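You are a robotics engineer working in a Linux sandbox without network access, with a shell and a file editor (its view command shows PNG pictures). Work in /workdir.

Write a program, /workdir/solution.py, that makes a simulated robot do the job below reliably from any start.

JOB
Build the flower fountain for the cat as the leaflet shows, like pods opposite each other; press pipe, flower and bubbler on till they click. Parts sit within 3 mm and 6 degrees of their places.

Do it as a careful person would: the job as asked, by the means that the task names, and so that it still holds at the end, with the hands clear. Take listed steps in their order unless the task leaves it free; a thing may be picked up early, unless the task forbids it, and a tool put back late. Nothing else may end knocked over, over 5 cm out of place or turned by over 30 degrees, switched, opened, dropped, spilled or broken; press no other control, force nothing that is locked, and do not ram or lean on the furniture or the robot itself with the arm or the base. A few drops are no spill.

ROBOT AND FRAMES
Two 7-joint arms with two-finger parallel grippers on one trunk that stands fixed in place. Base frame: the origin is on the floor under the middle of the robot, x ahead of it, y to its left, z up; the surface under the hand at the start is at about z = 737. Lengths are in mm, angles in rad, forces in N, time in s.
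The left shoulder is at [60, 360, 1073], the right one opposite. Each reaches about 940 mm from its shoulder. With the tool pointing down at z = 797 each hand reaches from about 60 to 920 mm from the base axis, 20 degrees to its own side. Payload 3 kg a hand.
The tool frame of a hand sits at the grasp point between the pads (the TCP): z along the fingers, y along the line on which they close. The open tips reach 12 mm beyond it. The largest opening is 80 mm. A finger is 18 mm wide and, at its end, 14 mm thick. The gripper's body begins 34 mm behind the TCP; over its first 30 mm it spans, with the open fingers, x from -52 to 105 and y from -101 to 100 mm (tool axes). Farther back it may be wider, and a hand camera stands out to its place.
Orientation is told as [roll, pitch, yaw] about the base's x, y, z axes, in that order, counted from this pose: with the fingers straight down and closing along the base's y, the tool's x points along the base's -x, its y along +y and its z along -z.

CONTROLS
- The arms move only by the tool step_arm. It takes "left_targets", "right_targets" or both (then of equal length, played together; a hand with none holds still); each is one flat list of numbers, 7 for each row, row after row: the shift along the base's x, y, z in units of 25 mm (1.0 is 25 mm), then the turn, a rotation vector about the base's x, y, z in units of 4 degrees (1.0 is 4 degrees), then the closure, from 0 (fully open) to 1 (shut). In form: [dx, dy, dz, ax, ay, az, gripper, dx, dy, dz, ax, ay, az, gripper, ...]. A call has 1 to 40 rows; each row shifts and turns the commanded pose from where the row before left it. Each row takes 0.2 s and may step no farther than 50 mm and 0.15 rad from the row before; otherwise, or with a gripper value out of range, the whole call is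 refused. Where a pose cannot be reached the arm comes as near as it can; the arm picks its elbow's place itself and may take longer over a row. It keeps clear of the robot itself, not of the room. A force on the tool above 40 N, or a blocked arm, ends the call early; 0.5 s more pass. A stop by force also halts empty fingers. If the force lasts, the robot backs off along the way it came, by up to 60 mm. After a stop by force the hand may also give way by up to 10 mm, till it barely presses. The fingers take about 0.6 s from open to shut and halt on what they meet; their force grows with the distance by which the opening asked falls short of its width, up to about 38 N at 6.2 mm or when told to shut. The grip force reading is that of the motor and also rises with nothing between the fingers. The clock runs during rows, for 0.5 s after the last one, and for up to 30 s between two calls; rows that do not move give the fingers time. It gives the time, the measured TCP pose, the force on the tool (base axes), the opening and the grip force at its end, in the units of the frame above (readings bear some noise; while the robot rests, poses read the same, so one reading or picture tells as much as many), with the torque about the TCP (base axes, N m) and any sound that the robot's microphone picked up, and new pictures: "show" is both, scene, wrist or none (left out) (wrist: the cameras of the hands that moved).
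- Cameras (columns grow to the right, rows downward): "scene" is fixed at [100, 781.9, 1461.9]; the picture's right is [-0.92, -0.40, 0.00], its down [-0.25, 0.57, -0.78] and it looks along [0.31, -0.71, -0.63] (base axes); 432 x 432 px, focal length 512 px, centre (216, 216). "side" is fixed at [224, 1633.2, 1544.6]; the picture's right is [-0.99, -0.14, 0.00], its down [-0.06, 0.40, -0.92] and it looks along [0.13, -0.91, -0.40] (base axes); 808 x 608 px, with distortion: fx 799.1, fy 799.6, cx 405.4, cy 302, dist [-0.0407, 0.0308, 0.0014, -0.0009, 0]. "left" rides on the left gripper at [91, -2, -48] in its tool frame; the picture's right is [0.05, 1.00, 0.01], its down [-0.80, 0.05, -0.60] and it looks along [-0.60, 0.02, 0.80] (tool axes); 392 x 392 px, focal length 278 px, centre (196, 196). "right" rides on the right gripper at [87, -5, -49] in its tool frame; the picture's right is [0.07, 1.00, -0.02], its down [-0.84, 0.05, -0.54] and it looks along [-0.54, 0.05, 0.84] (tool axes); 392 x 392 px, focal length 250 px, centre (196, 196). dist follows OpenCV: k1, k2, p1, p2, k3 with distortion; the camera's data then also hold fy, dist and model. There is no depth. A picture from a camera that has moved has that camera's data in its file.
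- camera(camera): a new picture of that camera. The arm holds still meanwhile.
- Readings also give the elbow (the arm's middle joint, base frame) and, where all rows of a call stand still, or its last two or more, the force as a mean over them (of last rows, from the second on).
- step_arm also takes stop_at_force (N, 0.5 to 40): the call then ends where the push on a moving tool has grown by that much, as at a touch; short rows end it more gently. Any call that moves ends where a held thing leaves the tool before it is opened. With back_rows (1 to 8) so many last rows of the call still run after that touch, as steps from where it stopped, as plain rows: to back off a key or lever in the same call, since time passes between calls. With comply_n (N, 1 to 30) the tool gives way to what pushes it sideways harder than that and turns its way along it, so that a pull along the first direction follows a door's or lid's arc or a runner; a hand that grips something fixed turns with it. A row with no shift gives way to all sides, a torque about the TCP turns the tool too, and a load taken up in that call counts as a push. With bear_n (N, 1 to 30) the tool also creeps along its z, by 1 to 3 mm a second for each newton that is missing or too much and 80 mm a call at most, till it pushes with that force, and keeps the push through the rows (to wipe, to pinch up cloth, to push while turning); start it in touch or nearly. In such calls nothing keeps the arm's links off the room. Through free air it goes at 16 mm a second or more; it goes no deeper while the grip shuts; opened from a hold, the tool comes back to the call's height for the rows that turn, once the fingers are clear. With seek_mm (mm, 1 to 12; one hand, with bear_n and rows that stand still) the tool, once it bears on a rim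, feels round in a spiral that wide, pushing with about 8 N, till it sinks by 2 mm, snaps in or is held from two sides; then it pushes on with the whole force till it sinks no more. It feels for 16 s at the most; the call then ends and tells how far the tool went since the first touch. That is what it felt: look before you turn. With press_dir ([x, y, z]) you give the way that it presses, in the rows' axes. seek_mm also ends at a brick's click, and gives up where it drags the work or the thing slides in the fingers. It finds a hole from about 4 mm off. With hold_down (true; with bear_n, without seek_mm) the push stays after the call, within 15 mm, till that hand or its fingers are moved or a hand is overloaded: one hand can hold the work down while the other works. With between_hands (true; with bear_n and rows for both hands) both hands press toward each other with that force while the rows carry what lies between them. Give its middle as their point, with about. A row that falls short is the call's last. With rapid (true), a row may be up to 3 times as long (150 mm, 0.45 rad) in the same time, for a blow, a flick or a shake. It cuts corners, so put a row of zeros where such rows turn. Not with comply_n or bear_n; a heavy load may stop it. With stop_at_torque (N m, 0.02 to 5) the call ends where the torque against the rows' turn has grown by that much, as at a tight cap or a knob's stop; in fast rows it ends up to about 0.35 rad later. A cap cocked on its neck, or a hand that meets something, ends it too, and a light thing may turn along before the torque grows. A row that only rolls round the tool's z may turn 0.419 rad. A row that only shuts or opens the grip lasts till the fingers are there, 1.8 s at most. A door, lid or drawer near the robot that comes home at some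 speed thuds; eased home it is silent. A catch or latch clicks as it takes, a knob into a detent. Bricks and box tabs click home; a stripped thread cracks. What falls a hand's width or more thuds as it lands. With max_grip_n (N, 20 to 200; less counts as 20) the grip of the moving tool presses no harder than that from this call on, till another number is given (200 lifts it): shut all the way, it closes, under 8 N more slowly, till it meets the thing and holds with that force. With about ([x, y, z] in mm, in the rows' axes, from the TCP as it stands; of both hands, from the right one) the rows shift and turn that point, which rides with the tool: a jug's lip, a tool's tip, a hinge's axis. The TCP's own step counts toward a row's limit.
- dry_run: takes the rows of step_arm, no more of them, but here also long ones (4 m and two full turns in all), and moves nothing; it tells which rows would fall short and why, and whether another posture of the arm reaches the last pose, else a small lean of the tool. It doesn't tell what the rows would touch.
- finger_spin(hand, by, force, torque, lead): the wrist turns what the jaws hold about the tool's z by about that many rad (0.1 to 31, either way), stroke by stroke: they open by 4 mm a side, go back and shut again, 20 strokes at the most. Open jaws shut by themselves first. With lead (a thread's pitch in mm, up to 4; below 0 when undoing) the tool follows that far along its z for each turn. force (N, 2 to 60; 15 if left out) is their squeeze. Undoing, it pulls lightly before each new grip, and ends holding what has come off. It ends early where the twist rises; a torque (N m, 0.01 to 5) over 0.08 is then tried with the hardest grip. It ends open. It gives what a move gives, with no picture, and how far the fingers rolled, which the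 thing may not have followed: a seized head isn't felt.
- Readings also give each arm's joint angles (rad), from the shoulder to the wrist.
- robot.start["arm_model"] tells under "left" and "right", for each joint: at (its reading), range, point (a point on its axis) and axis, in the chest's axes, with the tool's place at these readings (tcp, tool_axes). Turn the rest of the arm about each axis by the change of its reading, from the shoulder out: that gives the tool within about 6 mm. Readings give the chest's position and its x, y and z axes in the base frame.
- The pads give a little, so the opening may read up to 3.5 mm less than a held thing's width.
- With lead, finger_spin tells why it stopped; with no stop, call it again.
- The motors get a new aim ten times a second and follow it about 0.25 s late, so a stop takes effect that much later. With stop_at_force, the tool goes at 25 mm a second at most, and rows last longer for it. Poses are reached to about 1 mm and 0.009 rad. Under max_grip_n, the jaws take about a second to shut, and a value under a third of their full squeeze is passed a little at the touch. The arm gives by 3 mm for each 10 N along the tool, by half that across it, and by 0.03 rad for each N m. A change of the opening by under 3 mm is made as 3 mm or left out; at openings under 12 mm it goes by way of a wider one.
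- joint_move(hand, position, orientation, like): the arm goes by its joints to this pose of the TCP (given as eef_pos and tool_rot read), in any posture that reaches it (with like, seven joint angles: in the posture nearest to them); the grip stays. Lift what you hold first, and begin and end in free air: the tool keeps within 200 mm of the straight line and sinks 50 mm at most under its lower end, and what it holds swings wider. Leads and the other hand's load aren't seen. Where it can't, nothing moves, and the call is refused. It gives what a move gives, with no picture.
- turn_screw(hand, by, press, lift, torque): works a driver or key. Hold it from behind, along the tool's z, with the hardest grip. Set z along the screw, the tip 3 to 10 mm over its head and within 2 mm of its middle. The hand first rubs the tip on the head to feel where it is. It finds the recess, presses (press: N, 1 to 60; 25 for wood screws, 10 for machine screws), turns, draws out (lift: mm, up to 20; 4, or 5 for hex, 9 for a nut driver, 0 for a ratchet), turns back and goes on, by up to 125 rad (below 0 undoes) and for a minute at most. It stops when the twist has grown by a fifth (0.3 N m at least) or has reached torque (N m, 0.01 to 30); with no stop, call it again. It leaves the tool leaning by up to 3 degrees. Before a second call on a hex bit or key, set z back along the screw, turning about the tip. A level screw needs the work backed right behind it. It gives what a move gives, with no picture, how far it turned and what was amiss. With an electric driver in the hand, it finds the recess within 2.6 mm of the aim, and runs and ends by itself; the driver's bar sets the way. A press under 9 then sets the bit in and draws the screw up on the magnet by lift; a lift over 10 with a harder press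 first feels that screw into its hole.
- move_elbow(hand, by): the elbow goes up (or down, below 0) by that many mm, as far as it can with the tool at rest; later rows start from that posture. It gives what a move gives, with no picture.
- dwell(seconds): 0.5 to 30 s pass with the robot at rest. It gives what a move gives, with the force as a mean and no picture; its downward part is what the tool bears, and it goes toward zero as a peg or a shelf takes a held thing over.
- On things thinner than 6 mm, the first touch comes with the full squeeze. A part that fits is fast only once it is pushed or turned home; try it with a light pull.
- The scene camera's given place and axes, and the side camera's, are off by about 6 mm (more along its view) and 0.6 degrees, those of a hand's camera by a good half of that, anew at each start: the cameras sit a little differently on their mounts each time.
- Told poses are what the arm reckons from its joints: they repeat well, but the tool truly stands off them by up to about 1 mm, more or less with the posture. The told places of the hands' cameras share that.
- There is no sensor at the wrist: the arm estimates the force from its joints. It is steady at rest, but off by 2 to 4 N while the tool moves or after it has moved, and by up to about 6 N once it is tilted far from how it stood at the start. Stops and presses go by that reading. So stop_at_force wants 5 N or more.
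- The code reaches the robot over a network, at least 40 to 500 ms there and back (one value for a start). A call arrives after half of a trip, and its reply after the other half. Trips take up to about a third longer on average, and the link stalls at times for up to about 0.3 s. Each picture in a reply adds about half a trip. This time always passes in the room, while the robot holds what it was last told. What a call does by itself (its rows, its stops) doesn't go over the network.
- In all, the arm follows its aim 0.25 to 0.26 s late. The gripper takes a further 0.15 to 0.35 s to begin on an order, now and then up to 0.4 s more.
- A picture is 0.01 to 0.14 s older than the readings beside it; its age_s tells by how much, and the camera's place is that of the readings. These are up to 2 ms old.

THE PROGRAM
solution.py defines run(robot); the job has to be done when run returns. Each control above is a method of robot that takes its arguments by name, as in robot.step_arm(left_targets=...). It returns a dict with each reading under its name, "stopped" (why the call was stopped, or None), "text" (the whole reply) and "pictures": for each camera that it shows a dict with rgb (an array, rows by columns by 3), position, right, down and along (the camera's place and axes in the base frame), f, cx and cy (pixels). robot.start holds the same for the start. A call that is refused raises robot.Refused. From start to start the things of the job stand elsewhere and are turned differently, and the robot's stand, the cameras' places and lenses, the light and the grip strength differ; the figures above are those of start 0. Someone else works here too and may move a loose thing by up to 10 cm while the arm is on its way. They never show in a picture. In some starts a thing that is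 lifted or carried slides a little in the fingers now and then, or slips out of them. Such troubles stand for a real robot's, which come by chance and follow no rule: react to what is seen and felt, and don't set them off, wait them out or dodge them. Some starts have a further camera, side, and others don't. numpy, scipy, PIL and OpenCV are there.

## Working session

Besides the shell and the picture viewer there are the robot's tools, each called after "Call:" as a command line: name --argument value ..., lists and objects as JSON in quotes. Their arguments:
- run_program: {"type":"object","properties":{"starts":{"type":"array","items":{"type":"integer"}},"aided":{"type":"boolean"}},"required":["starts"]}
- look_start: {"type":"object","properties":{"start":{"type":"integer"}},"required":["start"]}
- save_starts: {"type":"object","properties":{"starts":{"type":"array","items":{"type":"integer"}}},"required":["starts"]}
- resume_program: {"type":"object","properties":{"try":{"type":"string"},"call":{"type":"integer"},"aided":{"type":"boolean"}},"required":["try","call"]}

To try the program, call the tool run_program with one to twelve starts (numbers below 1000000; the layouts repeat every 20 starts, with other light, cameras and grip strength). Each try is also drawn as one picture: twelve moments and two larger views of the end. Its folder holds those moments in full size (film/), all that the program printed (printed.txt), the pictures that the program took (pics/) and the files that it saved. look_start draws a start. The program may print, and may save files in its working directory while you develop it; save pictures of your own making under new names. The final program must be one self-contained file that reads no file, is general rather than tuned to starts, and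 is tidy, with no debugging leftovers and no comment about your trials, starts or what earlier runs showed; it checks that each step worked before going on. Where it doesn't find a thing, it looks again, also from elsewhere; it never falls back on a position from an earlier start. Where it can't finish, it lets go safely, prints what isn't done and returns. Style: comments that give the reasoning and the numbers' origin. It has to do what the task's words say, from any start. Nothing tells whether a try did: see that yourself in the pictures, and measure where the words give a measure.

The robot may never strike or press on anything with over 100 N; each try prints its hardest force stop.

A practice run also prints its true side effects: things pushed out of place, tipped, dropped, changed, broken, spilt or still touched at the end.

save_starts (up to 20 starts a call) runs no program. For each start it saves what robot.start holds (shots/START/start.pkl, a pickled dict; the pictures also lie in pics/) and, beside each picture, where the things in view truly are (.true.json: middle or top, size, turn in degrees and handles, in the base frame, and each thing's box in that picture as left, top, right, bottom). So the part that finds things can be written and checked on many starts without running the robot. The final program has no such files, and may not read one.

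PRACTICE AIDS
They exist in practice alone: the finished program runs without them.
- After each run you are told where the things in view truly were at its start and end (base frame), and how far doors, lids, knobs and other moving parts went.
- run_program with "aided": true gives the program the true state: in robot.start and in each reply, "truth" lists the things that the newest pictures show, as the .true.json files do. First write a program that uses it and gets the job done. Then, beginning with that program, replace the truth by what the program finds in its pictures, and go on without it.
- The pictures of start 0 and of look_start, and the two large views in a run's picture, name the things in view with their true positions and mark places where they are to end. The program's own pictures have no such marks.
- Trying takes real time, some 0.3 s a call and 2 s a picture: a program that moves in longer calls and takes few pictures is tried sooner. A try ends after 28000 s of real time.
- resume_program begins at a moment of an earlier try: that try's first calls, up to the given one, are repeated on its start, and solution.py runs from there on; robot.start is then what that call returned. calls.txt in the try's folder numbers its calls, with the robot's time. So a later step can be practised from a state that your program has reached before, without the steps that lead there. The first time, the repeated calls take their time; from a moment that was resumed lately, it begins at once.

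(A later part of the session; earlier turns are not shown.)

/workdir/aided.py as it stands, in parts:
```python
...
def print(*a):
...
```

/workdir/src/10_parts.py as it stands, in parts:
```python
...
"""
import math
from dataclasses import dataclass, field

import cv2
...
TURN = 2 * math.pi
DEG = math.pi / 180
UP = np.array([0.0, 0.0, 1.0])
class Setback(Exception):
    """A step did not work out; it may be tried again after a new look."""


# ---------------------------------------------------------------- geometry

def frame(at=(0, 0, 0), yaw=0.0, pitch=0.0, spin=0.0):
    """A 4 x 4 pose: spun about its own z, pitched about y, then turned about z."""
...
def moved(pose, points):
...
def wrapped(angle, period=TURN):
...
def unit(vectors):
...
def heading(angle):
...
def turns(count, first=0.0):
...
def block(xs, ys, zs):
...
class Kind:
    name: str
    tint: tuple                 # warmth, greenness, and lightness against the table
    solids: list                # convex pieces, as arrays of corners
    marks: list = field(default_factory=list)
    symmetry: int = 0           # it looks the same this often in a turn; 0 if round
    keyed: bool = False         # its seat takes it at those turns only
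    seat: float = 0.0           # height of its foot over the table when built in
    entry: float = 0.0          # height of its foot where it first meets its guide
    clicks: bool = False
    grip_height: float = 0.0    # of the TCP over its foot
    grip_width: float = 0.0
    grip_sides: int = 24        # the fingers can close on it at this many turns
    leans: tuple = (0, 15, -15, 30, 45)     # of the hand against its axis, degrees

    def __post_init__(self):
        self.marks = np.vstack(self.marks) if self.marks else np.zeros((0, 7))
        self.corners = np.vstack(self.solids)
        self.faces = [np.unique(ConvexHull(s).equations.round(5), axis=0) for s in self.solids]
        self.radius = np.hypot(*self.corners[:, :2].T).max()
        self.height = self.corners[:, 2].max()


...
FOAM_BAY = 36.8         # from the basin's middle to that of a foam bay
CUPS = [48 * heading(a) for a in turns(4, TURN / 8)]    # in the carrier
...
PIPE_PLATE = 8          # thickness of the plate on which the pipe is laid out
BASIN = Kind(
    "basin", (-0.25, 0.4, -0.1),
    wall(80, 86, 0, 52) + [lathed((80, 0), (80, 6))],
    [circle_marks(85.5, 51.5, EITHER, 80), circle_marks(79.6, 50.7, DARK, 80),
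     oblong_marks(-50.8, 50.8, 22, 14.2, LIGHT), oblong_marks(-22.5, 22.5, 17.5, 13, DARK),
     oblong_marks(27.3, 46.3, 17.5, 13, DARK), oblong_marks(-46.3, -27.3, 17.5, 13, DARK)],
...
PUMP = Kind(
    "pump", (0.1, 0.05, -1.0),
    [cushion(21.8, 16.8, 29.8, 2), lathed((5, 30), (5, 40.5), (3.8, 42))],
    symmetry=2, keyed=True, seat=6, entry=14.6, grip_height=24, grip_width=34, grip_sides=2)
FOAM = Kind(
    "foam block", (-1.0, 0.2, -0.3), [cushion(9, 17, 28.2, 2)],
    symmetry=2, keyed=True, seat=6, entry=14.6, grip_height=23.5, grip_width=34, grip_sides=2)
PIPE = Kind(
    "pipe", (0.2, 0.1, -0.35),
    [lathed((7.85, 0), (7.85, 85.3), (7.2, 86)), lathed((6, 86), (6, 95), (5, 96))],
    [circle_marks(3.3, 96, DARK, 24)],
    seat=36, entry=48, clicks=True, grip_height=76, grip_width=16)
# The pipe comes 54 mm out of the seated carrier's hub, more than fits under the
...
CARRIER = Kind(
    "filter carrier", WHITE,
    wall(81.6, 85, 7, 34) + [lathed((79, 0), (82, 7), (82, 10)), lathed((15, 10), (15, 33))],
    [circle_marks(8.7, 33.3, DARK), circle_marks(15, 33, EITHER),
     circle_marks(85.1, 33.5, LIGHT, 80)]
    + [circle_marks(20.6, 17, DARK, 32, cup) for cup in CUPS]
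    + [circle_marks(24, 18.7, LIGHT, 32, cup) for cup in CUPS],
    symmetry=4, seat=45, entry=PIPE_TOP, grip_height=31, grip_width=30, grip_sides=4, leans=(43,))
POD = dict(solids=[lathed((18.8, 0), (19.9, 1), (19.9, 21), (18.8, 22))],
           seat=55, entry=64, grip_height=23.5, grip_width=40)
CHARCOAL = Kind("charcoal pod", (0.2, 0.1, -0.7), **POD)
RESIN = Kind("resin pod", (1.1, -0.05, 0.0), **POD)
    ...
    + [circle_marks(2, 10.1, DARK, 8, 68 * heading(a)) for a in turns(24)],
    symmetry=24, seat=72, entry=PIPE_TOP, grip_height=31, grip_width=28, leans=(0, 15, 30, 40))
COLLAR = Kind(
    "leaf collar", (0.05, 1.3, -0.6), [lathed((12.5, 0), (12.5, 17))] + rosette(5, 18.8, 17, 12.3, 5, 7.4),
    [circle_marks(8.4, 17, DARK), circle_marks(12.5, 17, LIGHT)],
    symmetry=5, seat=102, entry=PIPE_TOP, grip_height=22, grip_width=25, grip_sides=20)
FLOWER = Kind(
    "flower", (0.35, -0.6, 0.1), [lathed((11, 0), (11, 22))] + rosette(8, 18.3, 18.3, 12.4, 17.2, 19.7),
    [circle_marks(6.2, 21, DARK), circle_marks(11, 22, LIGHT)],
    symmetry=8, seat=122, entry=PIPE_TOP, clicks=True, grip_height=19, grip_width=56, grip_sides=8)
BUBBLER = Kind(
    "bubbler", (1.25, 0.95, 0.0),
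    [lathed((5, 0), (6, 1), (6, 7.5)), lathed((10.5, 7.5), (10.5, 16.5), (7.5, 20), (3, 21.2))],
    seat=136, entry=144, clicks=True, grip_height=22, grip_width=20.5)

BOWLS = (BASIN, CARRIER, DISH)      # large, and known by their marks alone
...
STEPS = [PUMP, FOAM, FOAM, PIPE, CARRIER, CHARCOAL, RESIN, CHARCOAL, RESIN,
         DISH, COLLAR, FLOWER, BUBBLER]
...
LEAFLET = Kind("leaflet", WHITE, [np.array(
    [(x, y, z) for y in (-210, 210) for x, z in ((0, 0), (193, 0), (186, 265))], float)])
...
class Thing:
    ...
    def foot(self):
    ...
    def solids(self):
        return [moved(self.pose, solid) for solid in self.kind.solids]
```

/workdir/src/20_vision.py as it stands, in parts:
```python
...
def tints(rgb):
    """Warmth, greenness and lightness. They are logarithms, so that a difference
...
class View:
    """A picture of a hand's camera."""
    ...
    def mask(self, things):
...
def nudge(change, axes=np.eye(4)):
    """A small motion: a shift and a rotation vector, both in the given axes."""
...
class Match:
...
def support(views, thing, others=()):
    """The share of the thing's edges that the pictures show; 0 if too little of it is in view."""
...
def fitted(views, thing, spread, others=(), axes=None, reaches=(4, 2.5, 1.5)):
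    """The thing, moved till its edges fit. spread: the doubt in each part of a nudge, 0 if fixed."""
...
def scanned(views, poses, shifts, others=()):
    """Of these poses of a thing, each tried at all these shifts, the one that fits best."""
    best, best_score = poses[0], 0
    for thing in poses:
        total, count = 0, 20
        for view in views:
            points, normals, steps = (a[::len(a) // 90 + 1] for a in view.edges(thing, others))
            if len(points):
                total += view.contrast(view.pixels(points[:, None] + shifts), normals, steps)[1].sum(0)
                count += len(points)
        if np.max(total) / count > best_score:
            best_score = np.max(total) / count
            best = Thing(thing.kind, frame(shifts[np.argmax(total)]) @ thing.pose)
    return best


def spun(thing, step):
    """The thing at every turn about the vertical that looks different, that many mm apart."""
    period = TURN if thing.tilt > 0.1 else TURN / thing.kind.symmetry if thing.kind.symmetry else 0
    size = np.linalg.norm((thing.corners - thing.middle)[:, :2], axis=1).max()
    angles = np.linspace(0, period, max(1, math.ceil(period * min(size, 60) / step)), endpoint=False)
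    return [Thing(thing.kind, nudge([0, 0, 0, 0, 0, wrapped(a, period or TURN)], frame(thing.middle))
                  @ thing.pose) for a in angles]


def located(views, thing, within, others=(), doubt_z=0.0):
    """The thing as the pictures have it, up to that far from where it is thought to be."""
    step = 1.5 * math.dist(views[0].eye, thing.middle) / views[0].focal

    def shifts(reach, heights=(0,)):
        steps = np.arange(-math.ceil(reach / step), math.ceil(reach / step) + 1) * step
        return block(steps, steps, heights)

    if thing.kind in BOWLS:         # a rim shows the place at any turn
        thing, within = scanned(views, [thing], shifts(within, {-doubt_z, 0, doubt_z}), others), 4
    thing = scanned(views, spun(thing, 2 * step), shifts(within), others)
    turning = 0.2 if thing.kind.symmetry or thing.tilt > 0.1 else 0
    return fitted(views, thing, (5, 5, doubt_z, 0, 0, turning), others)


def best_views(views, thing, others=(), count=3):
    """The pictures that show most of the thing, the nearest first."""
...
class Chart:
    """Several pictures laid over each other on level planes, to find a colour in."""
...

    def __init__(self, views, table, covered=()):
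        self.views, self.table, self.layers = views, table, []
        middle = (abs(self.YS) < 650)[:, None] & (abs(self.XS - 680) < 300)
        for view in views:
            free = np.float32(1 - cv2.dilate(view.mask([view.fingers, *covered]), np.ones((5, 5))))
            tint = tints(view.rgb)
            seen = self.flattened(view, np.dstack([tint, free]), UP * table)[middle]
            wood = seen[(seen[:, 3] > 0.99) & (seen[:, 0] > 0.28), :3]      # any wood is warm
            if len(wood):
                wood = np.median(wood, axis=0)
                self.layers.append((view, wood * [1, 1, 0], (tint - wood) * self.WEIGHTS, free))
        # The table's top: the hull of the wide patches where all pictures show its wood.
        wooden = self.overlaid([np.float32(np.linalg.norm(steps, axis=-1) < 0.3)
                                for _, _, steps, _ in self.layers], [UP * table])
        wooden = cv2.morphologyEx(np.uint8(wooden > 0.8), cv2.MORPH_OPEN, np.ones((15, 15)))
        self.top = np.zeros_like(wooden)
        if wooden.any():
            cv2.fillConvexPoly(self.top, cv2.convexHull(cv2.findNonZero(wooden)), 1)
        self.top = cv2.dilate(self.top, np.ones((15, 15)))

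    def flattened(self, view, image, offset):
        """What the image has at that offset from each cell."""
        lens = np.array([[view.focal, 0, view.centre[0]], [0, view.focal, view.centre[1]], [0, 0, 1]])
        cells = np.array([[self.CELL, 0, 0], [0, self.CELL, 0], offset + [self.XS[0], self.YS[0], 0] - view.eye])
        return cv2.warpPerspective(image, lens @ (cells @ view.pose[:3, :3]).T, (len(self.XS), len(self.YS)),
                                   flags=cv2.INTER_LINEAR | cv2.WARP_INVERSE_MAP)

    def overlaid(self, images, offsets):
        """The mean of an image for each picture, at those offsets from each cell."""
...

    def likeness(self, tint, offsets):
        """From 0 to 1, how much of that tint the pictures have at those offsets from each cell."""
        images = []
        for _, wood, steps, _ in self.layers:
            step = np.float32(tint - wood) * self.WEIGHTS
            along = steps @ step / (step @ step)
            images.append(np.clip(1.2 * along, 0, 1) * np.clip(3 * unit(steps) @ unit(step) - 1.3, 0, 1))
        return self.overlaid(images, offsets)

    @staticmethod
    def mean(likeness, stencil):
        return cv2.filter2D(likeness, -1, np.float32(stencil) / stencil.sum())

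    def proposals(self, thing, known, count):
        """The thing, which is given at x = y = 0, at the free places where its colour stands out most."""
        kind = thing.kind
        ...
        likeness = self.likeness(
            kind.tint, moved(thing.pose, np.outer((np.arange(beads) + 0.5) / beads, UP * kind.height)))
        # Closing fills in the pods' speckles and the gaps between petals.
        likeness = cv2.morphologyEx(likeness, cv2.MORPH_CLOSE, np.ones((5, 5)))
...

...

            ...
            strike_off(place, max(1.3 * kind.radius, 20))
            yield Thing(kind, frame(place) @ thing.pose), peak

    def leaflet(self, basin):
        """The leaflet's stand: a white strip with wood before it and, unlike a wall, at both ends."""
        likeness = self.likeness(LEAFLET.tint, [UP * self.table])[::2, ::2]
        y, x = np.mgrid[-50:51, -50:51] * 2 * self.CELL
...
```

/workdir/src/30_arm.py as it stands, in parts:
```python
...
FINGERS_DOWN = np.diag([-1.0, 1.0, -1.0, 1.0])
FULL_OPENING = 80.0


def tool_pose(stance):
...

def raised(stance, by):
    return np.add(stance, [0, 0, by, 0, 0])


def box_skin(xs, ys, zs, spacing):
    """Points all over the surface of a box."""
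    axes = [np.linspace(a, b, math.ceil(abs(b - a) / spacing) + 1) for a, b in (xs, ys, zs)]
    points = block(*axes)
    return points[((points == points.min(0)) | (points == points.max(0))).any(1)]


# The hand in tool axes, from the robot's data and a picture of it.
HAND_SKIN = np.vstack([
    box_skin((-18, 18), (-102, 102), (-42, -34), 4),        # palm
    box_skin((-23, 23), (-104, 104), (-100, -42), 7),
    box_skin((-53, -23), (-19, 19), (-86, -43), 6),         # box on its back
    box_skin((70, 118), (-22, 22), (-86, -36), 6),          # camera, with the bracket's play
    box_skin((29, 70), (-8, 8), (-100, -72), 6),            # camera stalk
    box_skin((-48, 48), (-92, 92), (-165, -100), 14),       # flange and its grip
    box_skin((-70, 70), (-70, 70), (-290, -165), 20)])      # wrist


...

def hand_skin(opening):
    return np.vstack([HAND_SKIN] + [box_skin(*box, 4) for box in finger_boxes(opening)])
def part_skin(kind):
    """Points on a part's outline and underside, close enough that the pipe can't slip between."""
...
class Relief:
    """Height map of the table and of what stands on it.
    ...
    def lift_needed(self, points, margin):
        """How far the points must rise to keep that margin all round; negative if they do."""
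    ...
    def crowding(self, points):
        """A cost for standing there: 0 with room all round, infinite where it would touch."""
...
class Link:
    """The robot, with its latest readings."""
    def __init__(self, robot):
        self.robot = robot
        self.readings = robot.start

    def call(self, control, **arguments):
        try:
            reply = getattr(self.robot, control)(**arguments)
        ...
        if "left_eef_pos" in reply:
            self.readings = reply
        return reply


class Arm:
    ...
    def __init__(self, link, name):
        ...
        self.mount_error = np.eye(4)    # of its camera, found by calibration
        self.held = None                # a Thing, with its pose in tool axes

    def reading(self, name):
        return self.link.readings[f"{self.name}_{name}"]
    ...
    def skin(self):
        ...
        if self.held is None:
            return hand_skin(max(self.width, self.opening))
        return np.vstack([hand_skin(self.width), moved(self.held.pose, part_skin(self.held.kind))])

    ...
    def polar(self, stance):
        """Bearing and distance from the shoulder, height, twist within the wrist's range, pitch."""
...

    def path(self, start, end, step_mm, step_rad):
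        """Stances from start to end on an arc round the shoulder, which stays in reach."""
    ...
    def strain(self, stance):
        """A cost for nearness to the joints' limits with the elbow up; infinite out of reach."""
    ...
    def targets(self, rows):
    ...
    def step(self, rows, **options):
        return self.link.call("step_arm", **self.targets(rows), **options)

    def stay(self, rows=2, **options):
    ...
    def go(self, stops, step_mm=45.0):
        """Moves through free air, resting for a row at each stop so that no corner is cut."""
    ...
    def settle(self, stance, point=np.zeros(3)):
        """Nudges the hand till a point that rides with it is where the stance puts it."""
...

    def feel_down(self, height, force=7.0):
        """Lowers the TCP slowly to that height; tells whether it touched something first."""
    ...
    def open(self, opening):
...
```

```bash
cd /workdir && python - <<'E'
s=open('src/10_parts.py').read()
s=s.replace('''    grip_height: float = 0.0    # of the TCP over its foot
''','''    tip_height: float = 0.0     # of the fingertips over its foot: clear of its seat's rim
''')
s=s.replace('''    leans: tuple = (0, 15, -15, 30, 45)     # of the hand against its axis, degrees
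''','''    leans: tuple = (0, 15, -15, 30, 45)     # of the hand against its axis, degrees
    falls: tuple = ()           # (tilt, spin) in degrees at which it can lie after a fall
''')
for a,b in [('grip_height=24, grip_width=34, grip_sides=2)','tip_height=12, grip_width=34, grip_sides=2,\n    falls=((90, 0), (90, 90)))'),
 ('grip_height=23.5, grip_width=34, grip_sides=2)','tip_height=11.5, grip_width=34, grip_sides=2,\n    falls=((90, 0), (90, 90)))'),
 ('grip_height=76, grip_width=16)','tip_height=64, grip_width=16, falls=((90, 0),))'),
 ('grip_height=31, grip_width=30','tip_height=16, grip_width=30'),
 ('grip_height=23.5, grip_width=40)','tip_height=11.5, grip_width=40, falls=((90, 0),))'),
 ('grip_height=31, grip_width=28','tip_height=19, grip_width=28'),
 ('grip_height=22, grip_width=25, grip_sides=20)','tip_height=10, grip_width=25, grip_sides=20,\n    falls=((180, 0),))'),
 ('grip_height=19, grip_width=56, grip_sides=8)','tip_height=7, grip_width=55, grip_sides=8,\n    falls=((48, 22.5), (180, 0)))'),
 ('grip_height=22, grip_width=20.5)','tip_height=10, grip_width=21, falls=((55, 0), (90, 0), (135, 0)))')]:
    assert a in s,a
    s=s.replace(a,b)
s+='''

def resting(kind, point, tilt=0.0, spin=0.0):
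    """A part that stands or lies on a level floor, with its middle over that point of it."""
    thing = Thing(kind, frame(pitch=tilt * DEG, spin=spin * DEG))
    return thing.shifted(point - [*thing.middle[:2], thing.corners[:, 2].min()])


'''
s=s.replace('''        return [moved(self.pose, solid) for solid in self.kind.solids]

''','''        return [moved(self.pose, solid) for solid in self.kind.solids]

    def shifted(self, shift):
        return Thing(self.kind, frame(shift) @ self.pose)

    def turned(self, angle):
        """About the vertical through its middle."""
        return Thing(self.kind, frame(self.middle, angle) @ frame(-self.middle) @ self.pose)
''')
open('src/10_parts.py','w').write(s)

s=open('src/20_vision.py').read()
s=s.replace('best = Thing(thing.kind, frame(shifts[np.argmax(total)]) @ thing.pose)','best = thing.shifted(shifts[np.argmax(total)])')
old=s[s.index('    return [Thing(thing.kind, nudge([0, 0, 0, 0, 0, wrapped'):s.index('def located')]
s=s.replace(old,'    return [thing.turned(wrapped(angle, period or TURN)) for angle in angles]\n\n\n')
old=s[s.index('    def shifts(reach, heights'):s.index('    turning = 0.2')]
new='''    def shifts(reach):
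        across, heights = (np.linspace(-far, far, 2 * round(far / apart) + 1)
                           for far, apart in ((reach, step), (doubt_z, 3 * step)))
        return block(across, across, heights)

    if thing.kind in BOWLS:         # a rim shows the place at any turn
        thing, within = scanned(views, [thing], shifts(within), others), 4
    thing = scanned(views, spun(thing, 2 * step), shifts(within), others)
'''
s=s.replace(old,new)
old=s[s.index('    def __init__(self, views, table, covered=()):'):s.index('    def flattened')]
new='''    def __init__(self, views, table, covered=(), bowl=None):
        """A chart of the table's top without the covered things, or of the inside of a bowl."""
        self.views, self.table, self.layers = views, table, []
        middle = (abs(self.YS) < 650)[:, None] & (abs(self.XS - 680) < 300)
        for view in views:
            free = np.float32(1 - cv2.dilate(view.mask([view.fingers, *covered]), np.ones((5, 5))))
            tint = tints(view.rgb)
            if bowl:
                free *= view.mask([bowl])
                ground = tint[free > 0]
            else:
                seen = self.flattened(view, np.dstack([tint, free]), UP * table)[middle]
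                ground = seen[(seen[:, 3] > 0.99) & (seen[:, 0] > 0.28), :3]    # any wood is warm
            if len(ground):
                ground = np.median(ground, axis=0)
                backdrop = np.append(ground[:2], bowl.kind.tint[2] if bowl else 0)
                self.layers.append((view, backdrop, (tint - ground) * self.WEIGHTS, free))
        self.top = np.ones(middle.shape, np.uint8) if bowl else self.table_top()

    def table_top(self):
        """The hull of the wide patches where all pictures show the table's wood."""
        wooden = self.overlaid([np.float32(np.linalg.norm(steps, axis=-1) < 0.3)
                                for _, _, steps, _ in self.layers], [UP * self.table])
        wooden = cv2.morphologyEx(np.uint8(wooden > 0.8), cv2.MORPH_OPEN, np.ones((15, 15)))
        if wooden.any():
            cv2.fillConvexPoly(wooden, cv2.convexHull(cv2.findNonZero(wooden)), 1)
        return cv2.dilate(wooden, np.ones((15, 15)))

'''
s=s.replace(old,new)
old=s[s.index('    def likeness(self, tint, offsets):'):s.index('    @staticmethod\n    def mean')]
new='''    def likeness(self, kind, offsets):
        """From 0 to 1, how much of that kind's colour the pictures have at those offsets from each cell."""
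        images = []
        for _, backdrop, steps, _ in self.layers:
            step = np.float32(kind.tint - backdrop) * self.WEIGHTS
            along = steps @ step / (step @ step)
            image = np.clip(1.2 * along, 0, 1) * np.clip(3 * unit(steps) @ unit(step) - 1.3, 0, 1)
            if kind is RESIN:       # close to some woods in colour, but speckled
                speckle = cv2.blur(abs(steps[..., 2] - cv2.blur(steps[..., 2], (5, 5))), (3, 3))
                image = np.maximum(image, np.clip(12 * speckle - 0.2, 0, 0.6))
            images.append(image)
        return self.overlaid(images, offsets)

'''
s=s.replace(old,new)
s=s.replace('            kind.tint, moved(thing.pose, np.outer','            kind, moved(thing.pose, np.outer').replace('self.likeness(LEAFLET.tint,','self.likeness(LEAFLET,')
s=s.replace('yield Thing(kind, frame(place) @ thing.pose), peak','yield thing.shifted(place), peak')
open('src/20_vision.py','w').write(s)

s=open('src/30_arm.py').read()
s=s.replace('''def raised(stance, by):
    return np.add(stance, [0, 0, by, 0, 0])
''','''def raised(stance, by):
    return np.add(stance, [0, 0, by, 0, 0])


def at_height(stance, z):
    return raised(stance, z - stance[2])


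def stance_for(hold, pose):
    """The stance that gives a part this pose, when it has the pose `hold` in tool axes."""
    axes = pose @ np.linalg.inv(hold) @ FINGERS_DOWN
    stance = np.array([0, 0, 0, math.atan2(-axes[0, 1], axes[1, 1]), math.atan2(-axes[2, 0], axes[2, 2])])
    stance[:3] = pose[:3, 3] - moved(tool_pose(stance), hold[:3, 3])
    return stance


def stance_to_see(point, yaw, pitch, distance, inward):
    """Puts the camera that far from the point, which it sees at that angle from the tool's axis."""
    sight = CAMERA + distance * np.array([-math.sin(inward), 0, math.cos(inward)])
    return np.array([*(point - moved(tool_pose([0, 0, 0, yaw, pitch]), sight)), yaw, pitch])
''')
s=s.replace('FULL_OPENING = 80.0\n','FULL_OPENING = 80.0\nCAMERA = np.array([89.0, 0.0, -51.0])       # about where a hand\'s camera is, in tool axes\n')
s=s.replace('''        self.readings = robot.start

''','''        self.readings = robot.start
        self.clicks = 0

''')
s=s.replace('''            self.readings = reply
''','''            self.readings = reply
        self.clicks += len(re.findall(r"^heard:.*(?:snap|click)", reply["text"], re.MULTILINE))
''')
s=s.replace('''        self.held = None                # a Thing, with its pose in tool axes
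''','''        self.held = None                # a Thing, with its pose in tool axes
        self.held_width = 0.0
''')
s=s.replace('''        return self.link.call("step_arm", **self.targets(rows), **options)
''','''        reply = self.link.call("step_arm", **self.targets(rows), **options)
        if self.held and ("left the tool" in str(reply["stopped"]) or self.width < self.held_width / 2):
            kind, self.held = self.held.kind, None
            raise Setback(f"the {kind.name} slipped out of the fingers", upset=kind)
        return reply
''')
old=s[s.index('    def feel_down'):]
new='''    def feel_down(self, height):
        """Lowers the TCP slowly to that height; tells whether it touched something first."""
        drop = self.stance[2] - height
        count = int(np.clip(math.ceil(drop / 3), 1, self.MOST_ROWS))
        row = [0, 0, -drop / count / self.ROW_MM, 0, 0, 0]
        return bool(self.step([row] * count, stop_at_force=7)["stopped"])   # the reading errs by 4 N

    def press(self, force, **options):
        self.stay(4, bear_n=force, press_dir=[0, 0, -1], **options)

    def shut(self, force):
        self.opening = 0.0
        self.stay(2, max_grip_n=force)

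    def let_go(self, opening):
        if self.reading("contact_force")[2] > 6:    # or the arm would spring down as the fingers open
            self.press(2)
        self.held, self.opening = None, opening
        self.stay(1)

    def view(self):
        return View(self.link.call("camera", camera=self.name)["pictures"][self.name], self)


'''
s=s.replace(old,new)
open('src/30_arm.py','w').write(s)
s=open('src/10_parts.py').read()
s=s.replace('import math\n','import math\nimport re\n').replace('import dataclass, field','import dataclass, field, replace')
s=s.replace('''after a new look."""
''','''after a new look."""

    def __init__(self, message, upset=None):
        super().__init__(message)
        self.upset = upset      # the kind of part that may have fallen over
''')
open('src/10_parts.py','w').write(s)
E
cat > src/40_bench.py <<'E'
# --------------------------------------------------- what is on the table

class Bench:
    """What is known of the table and the things on it."""
    # The least mistakable colours first: what has been found is ruled out for the rest.
    SEARCH_ORDER = [FOAM, COLLAR, FLOWER, CHARCOAL, PUMP, BUBBLER, RESIN, PIPE]

    def __init__(self):
        self.table = 737.0      # nominal, till the cameras have measured it
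        self.fountain = []      # the basin, then the parts that are built in
        self.loose = []
        self.scenery = []       # the leaflet
        self.upset = set()      # kinds of which a part may have fallen over, or into a bowl
        self.mirages = []       # finds that a close look did not bear out
        self.extent = None      # hull of the things as first laid out: surely table

    def things(self, but=None):
        return [thing for thing in self.fountain + self.loose + self.scenery if thing is not but]

    def relief(self, but=None):
        return Relief(self.things(but), self.table)

    def built(self, *kinds):
        return [thing for thing in self.fountain if thing.kind in kinds]

    @property
    def steps_left(self):
        return STEPS[max(0, len(self.fountain) - 1):]

    @property
    def guide(self):
        """The part that centres the next one, if that goes on the fountain's axis."""
        return self.built(BASIN, PIPE, FLOWER)[-1]

    def seat(self, turn=0.0):
        """The next part as it is to sit. The pods alternate round the carrier, so like faces like."""
        kind, basin = self.steps_left[0], self.fountain[0]
        if kind is FOAM:
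            place = moved(basin.pose, FOAM_BAY * heading(math.pi * len(self.built(FOAM))))
        elif kind in (CHARCOAL, RESIN):
            place = moved(self.built(CARRIER)[0].pose, CUPS[len(self.built(CHARCOAL, RESIN))])
        else:
            place = self.guide.foot
        return Thing(kind, frame((*place[:2], self.table + kind.seat), basin.yaw + turn))

    def seat_turns(self):
        """The turns at which the next part looks as in the leaflet; the basin has two fronts."""
        count = self.steps_left[0].symmetry or 24
        return turns(count * (1 + count % 2))

    def free_spots(self, kind):
        """Bare places on the table with room for such a part, the handiest for both arms first."""
        relief, footprint = self.relief(), part_skin(kind) * [1, 1, 0]
        spots = [spot for spot in block(range(330, 800, 30), range(-510, 511, 30), (self.table,))
                 if cv2.pointPolygonTest(self.extent, tuple(spot[:2]), True) > 15
                 and relief.lift_needed(footprint + spot, 24) < 1]
        return sorted(spots, key=lambda spot: math.dist(spot[:2], (480, 0))
                      + 150 * (relief.lift_needed(footprint + spot, 45) > 1))

    def shift_fountain(self, bowl):
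        """Moves the whole fountain to where its top bowl is seen."""
        motion = bowl.pose @ np.linalg.inv(self.built(*BOWLS)[-1].pose)
        for thing in self.fountain:
            thing.pose = motion @ thing.pose

    def sight_fountain(self, view):
        """Measures the fountain in a close picture: it stands loose and creeps as parts go in."""
        bowl, guide = self.built(*BOWLS)[-1], self.guide
        seen = located([view], bowl, 12, self.things(bowl))
        if support([view], seen, self.things(bowl)) < 0.55:
            raise Setback("the fountain is not where it was")
        self.shift_fountain(seen)
        if guide is not bowl:
            seen = fitted([view], guide, (2, 2, 0, 0, 0, 0), self.things(guide))
            if math.dist(seen.foot[:2], bowl.foot[:2]) < 2.5:       # the fits leave no more play
                guide.pose = seen.pose

    def find_bowl(self, chart, kind, heights, yaw=0.0):
        best, best_support = None, 0.7      # the rim of another bowl gives less
        for height in heights:
            for proposal, _ in chart.proposals(Thing(kind, frame(UP * (self.table + height), yaw)), (), 6):
                for view in best_views(chart.views, proposal, count=2):
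                    others = [part.shifted(proposal.foot - bowl.foot) for bowl in self.built(kind)
                              for part in self.fountain if part.kind not in BOWLS]
                    seen = located([view], proposal, 20, others, doubt_z=10)
                    if kind in self.upset:      # it may lie askew on another part
                        seen = fitted([view], seen, (5, 5, 5, 0.2, 0.2, 0.2), reaches=(9, 6, 4, 2.5, 1.5))
                    if support([view], seen, others) > best_support:
                        best, best_support = seen, support([view], seen, others)
                    if best_support > 0.85:
                        return best
        return best

    def find_bowls(self, views):
        chart = Chart(views, self.table)
        top = (self.built(*BOWLS) or [Thing(BASIN, frame())])[-1]
        seen = self.find_bowl(chart, top.kind, [top.kind.seat], top.yaw)
        if seen is None:
            raise Setback(f"the {top.kind.name} is not to be seen")
        self.fountain = self.fountain or [top]
        seen = seen.shifted(UP * (self.table + top.kind.seat - seen.foot[2]))
        self.shift_fountain(located(best_views(views, seen), seen, 8))
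        # A part that fell may have landed in its seat.
        bowls = [self.find_bowl(chart, kind, [0, kind.seat] if kind in self.upset else [0])
                 for kind in self.steps_left if kind in BOWLS]
        self.loose = [bowl for bowl in bowls if bowl]
        self.scenery = [Chart(views, self.table, self.fountain + self.loose).leaflet(self.fountain[0])]

    def proposals(self, chart, kind):
        """Likely poses of a small part, each with how well its colour stands out there."""
        known = [thing for thing in self.loose if thing.kind not in BOWLS]
        if kind not in self.upset:
            floor = self.table + PIPE_PLATE * (kind is PIPE)
            yield from chart.proposals(resting(kind, UP * floor), known, 5)
            return
        if kind is self.steps_left[0]:
            yield self.seat(), 0.5
        floors = [(chart, self.table)]
        for bowl in self.built(*BOWLS)[-1:] + [thing for thing in self.loose if thing.kind in BOWLS]:
            above = [part for part in self.fountain
                     if part.kind not in BOWLS and part.middle[2] > bowl.foot[2]]
            floors.append((Chart(best_views(chart.views, bowl), self.table, above, bowl), bowl.foot[2] + 10))
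        for chart, floor in floors:
            shapes = [resting(kind, UP * floor, *fall) for fall in ((0, 0), *kind.falls[:1])]
            if kind is PIPE:        # so long that its direction matters even for its colour
                shapes += [shapes[1].turned(angle / 2) for angle in turns(8)[1:]]
            found = [proposal for shape in shapes for proposal in chart.proposals(shape, known, 3)]
            yield from sorted(found, key=lambda proposal: -proposal[1])[:6]

    def find_small_parts(self, views):
        large = self.things()
        chart = Chart(views, self.table, large)
        wanted = [kind for kind in self.steps_left if kind not in BOWLS]
        for kind in sorted(wanted, key=lambda k: (k in self.upset, self.SEARCH_ORDER.index(k))):
            best, best_score = None, 0.8
            for proposal, peak in self.proposals(chart, kind):
                nearest = best_views(views, proposal, large, 2)
                if nearest and not any(mirage.kind is kind and math.dist(mirage.middle, proposal.middle) < 15
                                       for mirage in self.mirages):
                    seen = located(nearest, proposal, 8, large, 6 * (kind is PIPE or kind in self.upset))
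                    if support(nearest, seen, large) + peak > best_score:
                        best, best_score = seen, support(nearest, seen, large) + peak
            if best:
                self.loose.append(best)
        if self.extent is None:
            self.extent = cv2.convexHull(np.float32([thing.foot[:2] for thing in self.things()]))


E
cat > src/50_job.py <<'E'
# ---------------------------------------------------------------- planning

WIDE, NARROW = 14, 7        # how much wider than a part the fingers open to take it, and to let go


@dataclass(eq=False)
class Plan:
    cost: float
    arm: Arm
    part: Thing
    hold: np.ndarray        # the part's pose in tool axes
    width: float
    turn: float = None      # of the part in its seat; None if it is only to be set down elsewhere


def grips(part, makeshift):
    """Ways to take a part, as (cost, stance, width). Makeshift ones will do to move it, no more."""
    kind, axis = part.kind, part.pose[:3, 2]
    if part.tilt < 20 * DEG:
        point = moved(part.pose, UP * (kind.tip_height + 8))
        tips, pitches = point[2] - 8, kind.leans
        yaws = turns(24 if makeshift and kind.keyed else kind.grip_sides, part.yaw)
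    elif makeshift:         # across its axis, so that a pitch of the hand stands it up
        point = moved(part.pose, UP * max(kind.height / 2, kind.tip_height + 3))
        tips, pitches = max(point[2] - 14, part.corners[:, 2].min() + 2.5), range(-60, 61, 15)
        yaws = turns(12 if part.tilt > 160 * DEG else 2, math.atan2(axis[1], axis[0]))
    else:
        return
    for yaw in yaws:
        width = np.ptp(part.corners @ heading(yaw + TURN / 4)) if kind.keyed else kind.grip_width
        askew = abs(wrapped(yaw - part.yaw, TURN / 4)) * (kind.keyed and part.tilt < 20 * DEG)
        for pitch in np.radians(pitches):
            # A fingertip ends 12 mm beyond the TCP and is 18 mm wide; its lowest corner counts.
            z = tips + 12 * math.cos(pitch) + 9 * abs(math.sin(pitch))
            x, y, _ = point + 3 * math.sin(pitch) * heading(yaw)
            lean = abs(wrapped(pitch - math.atan2(axis @ heading(yaw), axis[2])))
            yield 4 * max(lean, abs(pitch)) + 8 * askew, np.array([x, y, z, yaw, pitch]), width


def plans(bench, arms, part, makeshift=False):
    """All ways to bring the part into its seat, or with makeshift only to pick it up."""
    relief, known = bench.relief(part), {}

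    def cost(arm, stance, opening):
        key = (arm.name, round(opening), *np.round(tool_pose(stance) * [50, 50, 50, 1]).ravel())
        if key not in known:
            known[key] = max(arm.strain(stance), arm.strain(at_height(stance, bench.table + 190)))
            if known[key] < math.inf:
                known[key] += relief.crowding(moved(tool_pose(stance), hand_skin(round(opening))))
        return known[key]

    seats = [] if makeshift else [(turn, bench.seat(turn).pose) for turn in bench.seat_turns()]
    found = []
    for grip_cost, pick, width in grips(part, makeshift):
        hold = np.linalg.inv(tool_pose(pick)) @ part.pose
        for arm in arms:
            twist = arm.polar(pick)[3]
            pick_cost = grip_cost + cost(arm, pick, width + WIDE) + 0.05 * abs(twist)
            if makeshift:
                found.append(Plan(pick_cost, arm, part, hold, width))
            for turn, pose in seats if pick_cost < math.inf else ():
                place = stance_for(hold, pose)
                place_cost = cost(arm, place, width + NARROW) + 0.1 * abs(arm.polar(place)[3] - twist)
                found.append(Plan(pick_cost + place_cost, arm, part, hold, width, turn))
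    return [plan for plan in found if plan.cost < math.inf]


def ways_to_set_down(bench, arm):
    """Stances that put the held part on the table, upright if the grip allows; the best first."""
    held, relief, skin = arm.held, bench.relief(), hand_skin(round(arm.width) + WIDE)
    axis = (FINGERS_DOWN @ held.pose)[:3, 2]
    tilts = {side * tilt * DEG for tilt, _ in ((0, 0), *held.kind.falls) for side in (-1, 1)}
    ways = []
    for rank, spot in enumerate(bench.free_spots(held.kind)[:60]):
        for tilt, yaw in itertools.product(tilts, turns(12)):
            stance = np.array([0, 0, 0, yaw, wrapped(tilt - math.atan2(axis[0], axis[2]))])
            if abs(stance[4]) < 75 * DEG:
                part = Thing(held.kind, tool_pose(stance) @ held.pose)
                stance[:3] = spot - [*part.middle[:2], part.corners[:, 2].min()]
                cost = max(arm.strain(stance), arm.strain(raised(stance, 120)))
                if cost < math.inf:
                    cost += relief.crowding(moved(tool_pose(stance), skin))
                    ways.append((cost + 0.1 * rank + 10 * abs(tilt), stance))
    return [stance for cost, stance in sorted(ways, key=lambda way: way[0]) if cost < math.inf]


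def route(bench, arm, end):
    """Stops that take the hand over all things to the end, within the arm's reach all the way."""
    start, relief, skin = arm.stance, bench.relief(), arm.skin()
    # Someone may have moved a thing unseen: a load stays above all low parts,
    # and an empty hand on a long way above the pipe too.
    if arm.held:
        floor = bench.table + 50 + start[2] - moved(arm.pose, skin)[:, 2].min()
    else:
        floor = bench.table + (130 if math.dist(start[:2], end[:2]) > 100 else 0)
    # Far out or close in the wrist can't twist freely; it does so at an easier distance.
    for radius in (None, 560, 620, 480, 400):
        corners = [start, *(arm.at_radius(s, radius) for s in (start, end) if radius), end]
        legs = [arm.path(a, b, 12, 0.12) for a, b in zip(corners, corners[1:])]
        way = [start] + sum(legs, [])
        needs = [s[2] + relief.lift_needed(moved(tool_pose(s), skin), 15) + 12 for s in way]
        # It climbs only where it must, so that what slips doesn't fall far.
        level = max(start[2], floor, needs[0])
        stops, strains = [at_height(start, level)], []
        for before, here, need in zip(way, way[1:], needs[1:]):
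            if need > level + 2:
                stops += [at_height(before, level), at_height(before, max(needs))]
                level = max(needs)
            strains.append(arm.strain(at_height(here, level)))
            if any(here is leg[-1] for leg in legs):
                stops.append(at_height(here, level))
        if max(strains[2:], default=0) < math.inf and arm.reaches(stops + [end]):
            return stops + [end]
    return None


# ----------------------------------------------------------------- the job

class Builder:
    SURVEY_HEIGHT = 1060        # the fingertips clear the leaflet on any table
    # Two rounds of (x, y to the hand's own side, yaw to that side, pitch), each covering the table.
    SURVEYS = [[(480, 430, 0, 0.55), (480, 130, 0, 0.55), (600, 130, 0, 0.1), (600, 430, 0, 0.1)],
               [(420, 560, 0.3, 0.3), (380, 150, -0.4, 0.2), (700, 150, -0.3, 0.5), (720, 500, 0, 0.5)]]
    TRIES = 6                   # for one step

    def __init__(self, robot):
        self.link = Link(robot)
        self.arms = [Arm(self.link, name) for name in ("left", "right")]
        self.bench = Bench()
        self.calibrated = False
        self.surveys = 0
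        self.tried = []         # plans for the present step

    # -- moving about

    def travel(self, arm, *ends):
        """Goes to the first of these stances that the arm can get to."""
        for end in ends:
            stops = route(self.bench, arm, end)
            if stops:
                return arm.go(stops, 28 if arm.held else 45)
        raise Setback(f"the {arm.name} arm finds no way")

    def withdraw(self, arm):
        """Straight up, till the hand could open wide without touching anything."""
        skin = moved(arm.pose, np.vstack([hand_skin(FULL_OPENING), arm.skin()]))
        rise = self.bench.relief().lift_needed(skin, 15) + 25
        if rise > 0:
            arm.go([raised(arm.stance, rise)], 15)

    def park(self, arm):
        """High at its own end of the table, out of the other arm's way."""
        bearing = 0.6 * arm.side
        stance = np.array([*(arm.shoulder + 450 * heading(bearing))[:2], self.bench.table + 270, bearing, 0])
        if math.dist(stance[:3], arm.stance[:3]) > 10:
            self.travel(arm, stance)

    def make_room_for(self, arm):
        self.park(self.arms[arm is self.arms[0]])

    def clear_stance(self, stance, relief, floor):
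        """The stance, raised till the open hand has room and the TCP is that far over the table."""
        rise = relief.lift_needed(moved(tool_pose(stance), hand_skin(FULL_OPENING)), 15) + 15
        return raised(stance, max(0, rise, self.bench.table + floor - stance[2]))

    # -- looking

    def look(self, arm, point, distance, like, sight=UP):
        """A picture of the point from about that direction, with the hand turned about like that.

        From above, an error in height does not shift what is measured; and in a like
        posture the arm's own errors are the same as at the work, and cancel.
        """
        relief, options = self.bench.relief(), []
        for twist, pitch, aside in itertools.product(turns(12), {like[4], 0, 0.3, 0.55}, (0, 0.2)):
            stance = stance_to_see(point, like[3] + twist, pitch, distance, np.clip(pitch, 0.38, 0.62) + aside)
            clear = self.clear_stance(stance, relief, 70)
            askew = np.linalg.norm(unit(moved(tool_pose(clear), CAMERA) - point) - unit(sight))
            options.append((0.7 * abs(wrapped(twist)) + abs(pitch - like[4]) + 2 * askew + 4 * askew ** 2
                            + 0.4 * arm.strain(clear) + (clear[2] - stance[2]) / 30, clear))
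        options.sort(key=lambda option: option[0])
        arm.opening = FULL_OPENING
        self.travel(arm, *[stance for cost, stance in options[:8] if cost < math.inf])
        return arm.view()

    def survey(self):
        """Pictures of the whole table, from other places than the last time."""
        places = self.SURVEYS[self.surveys % len(self.SURVEYS)]
        self.surveys += 1
        rounds = {arm: [np.array([x, arm.side * y, self.SURVEY_HEIGHT, arm.side * yaw, pitch])
                        for x, y, yaw, pitch in places] for arm in self.arms}
        for arm in self.arms:
            self.withdraw(arm)
            if not self.bench.scenery:
                arm.go([at_height(arm.stance, self.SURVEY_HEIGHT)])
            arm.opening = FULL_OPENING
            self.travel(arm, rounds[arm][0])
        views = []
        for arm in self.arms:
            views.append(arm.view())
            for stance in rounds[arm][1:]:
                self.travel(arm, stance)
                views.append(arm.view())
        return views

    def calibration_stances(self, arm, bowl):
        """Twists tell the camera's place across the tool from the bowl's, and leans its place along it."""
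        relief, stances = self.bench.relief(), []
        for twist, pitch, distance in ((-1.5, 0, 180), (-1.5, 0.5, 210), (0, -0.2, 240), (0, 0.5, 210),
                                       (1.5, 0.5, 210), (1.5, 0, 180), (3, 0, 180), (3, 0.6, 210)):
            yaw = arm.bearing(bowl.foot) - arm.side * twist
            stances.append(self.clear_stance(stance_to_see(bowl.middle, yaw, pitch, distance, 0.5), relief, 130))
        return [stance for stance in stances if arm.strain(stance) < 2]

    def calibrate(self, survey):
        bench, tables = self.bench, []
        bowls = bench.fountain + bench.loose
        for bowl in bowls:
            bowl.pose[2, 3] = bench.table
        for arm in self.arms:
            self.make_room_for(arm)
            views = [view for view in survey if view.arm is arm]
            for stance in max((self.calibration_stances(arm, bowl) for bowl in bowls), key=len):
                stops = route(bench, arm, stance)
                if stops:
                    arm.go(stops)
                    views.append(arm.view())
            tables.append(calibrate(arm, views, bowls))
        bench.table, self.calibrated = float(np.mean(tables)), True

    def take_stock(self):
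        """Finds all things anew; if some are missing, with more pictures from elsewhere."""
        bench, views = self.bench, []
        for _ in self.SURVEYS:
            views += self.survey()
            if not self.calibrated:
                bench.find_bowls(views)
                self.calibrate(views)
            bench.find_bowls(views)
            bench.find_small_parts(views)
            if len(bench.loose) == len(bench.steps_left):
                break
        for part in bench.loose:
            if part.kind in bench.upset:
                self.examine(part)

    def examine(self, part):
        """Finds how a part lies that may have fallen, from three close pictures."""
        bench, others = self.bench, self.bench.things(part)
        arm = min(self.arms, key=lambda a: abs(math.dist(a.shoulder[:2], part.foot[:2]) - 500))
        self.make_room_for(arm)
        bearing = arm.bearing(part.middle)
        views = [self.look(arm, part.middle, max(180, 2.6 * part.kind.radius), [0, 0, 0, bearing + twist, 0],
                           UP - slant * heading(bearing + twist))
                 for twist, slant in ((0, 0), (-1.5, 0.6), (1.5, 0.6))]
        finds = []
        for fall in ((0, 0), *part.kind.falls):
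            guess = resting(part.kind, np.zeros(3), *fall)
            guess = located(views, guess.shifted(part.middle - guess.middle), 8, others, doubt_z=8)
            finds += [fitted(views, guess.turned(turn), (5, 5, 5, 0.2, 0.2, 0.2), others, reaches=(6, 4, 2.5, 1.5))
                      for turn in turns(2)]        # the two ends may look much alike
        seen = max(finds, key=lambda find: support(views, find, others))
        if support(views, seen, others) < 0.45:
            bench.mirages.append(part)
            raise Setback(f"what looked like the {part.kind.name} is something else")
        part.pose = seen.pose if seen.tilt > 4 * DEG else frame(seen.foot, seen.yaw)

    def check_hold(self, arm, view):
        """Sees whether the held part has slid in the fingers; a change must fit clearly better to count."""
        kind, others = arm.held.kind, self.bench.things()
        shape = kind
        if kind is FOAM:        # squashed by the grip
            shape = replace(kind, solids=[kind.corners * [1, (arm.width + 1) / kind.grip_width, 1]], marks=[])
        best = Thing(shape, arm.pose @ arm.held.pose)
        axes = frame(arm.stance[:3], arm.stance[3])
        slid = scanned([view], [best], np.outer(np.arange(-10, 2, 0.5), UP), others)
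        turning = 0.1 if kind.symmetry else 0
        # Unmoved but for the camera's error; slid down and turned; moved in every way that the pads allow.
        fits = [fitted([view], start, spread, others, axes, reaches)
                for start, spread, reaches in ((best, (0.1, 0.1, 0.1, 0, 0, 0), (2,)),
                                               (slid, (0.1, 0.1, 5, 0, 0, turning), (6, 4, 2.5, 1.5)),
                                               (slid, (3, 0.1, 5, 0, 0.1, turning), (9, 6, 4, 2.5, 1.5)))]
        merits = [support([view], fit, others) - 0.15 * rank for rank, fit in enumerate(fits)]
        if np.argmax(merits) > 0:
            arm.held = Thing(kind, np.linalg.inv(arm.pose) @ fits[np.argmax(merits)].pose)

    # -- handling

    def pick_up(self, plan):
        """Tells whether the part was taken; if it is not quite where the plan has it, it is left."""
        bench, arm, part, kind = self.bench, plan.arm, plan.part, plan.part.kind
        others, planned = bench.things(part), stance_for(plan.hold, part.pose)
        above = self.look(arm, part.middle, max(140, 2.3 * kind.radius, 1.8 * kind.height), planned)
        if part.tilt > 0.05:    # a search at all turns could swap its ends
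            seen = fitted([above], part, (5, 5, 0, 0, 0, 0.2), others)
        else:
            seen = located([above], part, 12, others)
        if support([above], seen, others) < 0.5:
            raise Setback(f"the {kind.name} is not where it was")
        part.pose = seen.pose
        stance = stance_for(plan.hold, part.pose)
        if math.dist(stance[:3], planned[:3]) > 4 or abs(wrapped(stance[3] - planned[3])) > 6 * DEG:
            return False

        arm.opening = plan.width + WIDE
        self.travel(arm, at_height(stance, part.corners[:, 2].max() + 26))
        near = arm.view()
        seen = fitted([above, near], part, (2, 2, 2, 0, 0, 0.05 * (kind.symmetry > 0)), others,
                      reaches=(8, 4, 2.5, 1.5))
        if support([near], seen, others) < 0.4:
            raise Setback(f"the {kind.name} is not where it was")
        part.pose = seen.pose
        stance = stance_for(plan.hold, part.pose)
        arm.settle(at_height(stance, arm.stance[2]))
        if arm.feel_down(stance[2]) and arm.stance[2] > stance[2] + 3:
            raise Setback(f"the fingers met something on their way to the {kind.name}")

        arm.shut(20 if kind is FOAM else 200)
        # The pads give by up to 3.5 mm and foam by 10; a makeshift grip turns the part to a flat side.
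        least = 6 if plan.turn is None else plan.width - (12 if kind is FOAM else 5)
        if not least < arm.width < plan.width + 2:
            arm.let_go(plan.width + WIDE)
            raise Setback(f"the grip missed the {kind.name}", upset=kind)
        hold = plan.hold.copy()     # the fingers centre the part between them, but not along their pads
        hold[[0, 2], 3] = moved(np.linalg.inv(arm.pose), part.foot)[[0, 2]]
        arm.held, arm.held_width = Thing(kind, hold), arm.width
        bench.loose.remove(part)
        arm.go([raised(arm.stance, 25)], 10)
        return True

    def set_down(self, arm):
        """Puts the held part on the table, if possible where it can be taken straight to its seat."""
        bench, kind = self.bench, arm.held.kind
        self.withdraw(arm)
        ways = ways_to_set_down(bench, arm)
        handy = (way for way in ways[:150:5] if plans(bench, self.arms, Thing(kind, tool_pose(way) @ arm.held.pose)))
        self.travel(arm, *[raised(way, 50) for way in [*itertools.islice(handy, 1), *ways[:8]]])
        height = arm.stance[2] - 50
        if not arm.feel_down(height - 10) or arm.stance[2] > height + 12:
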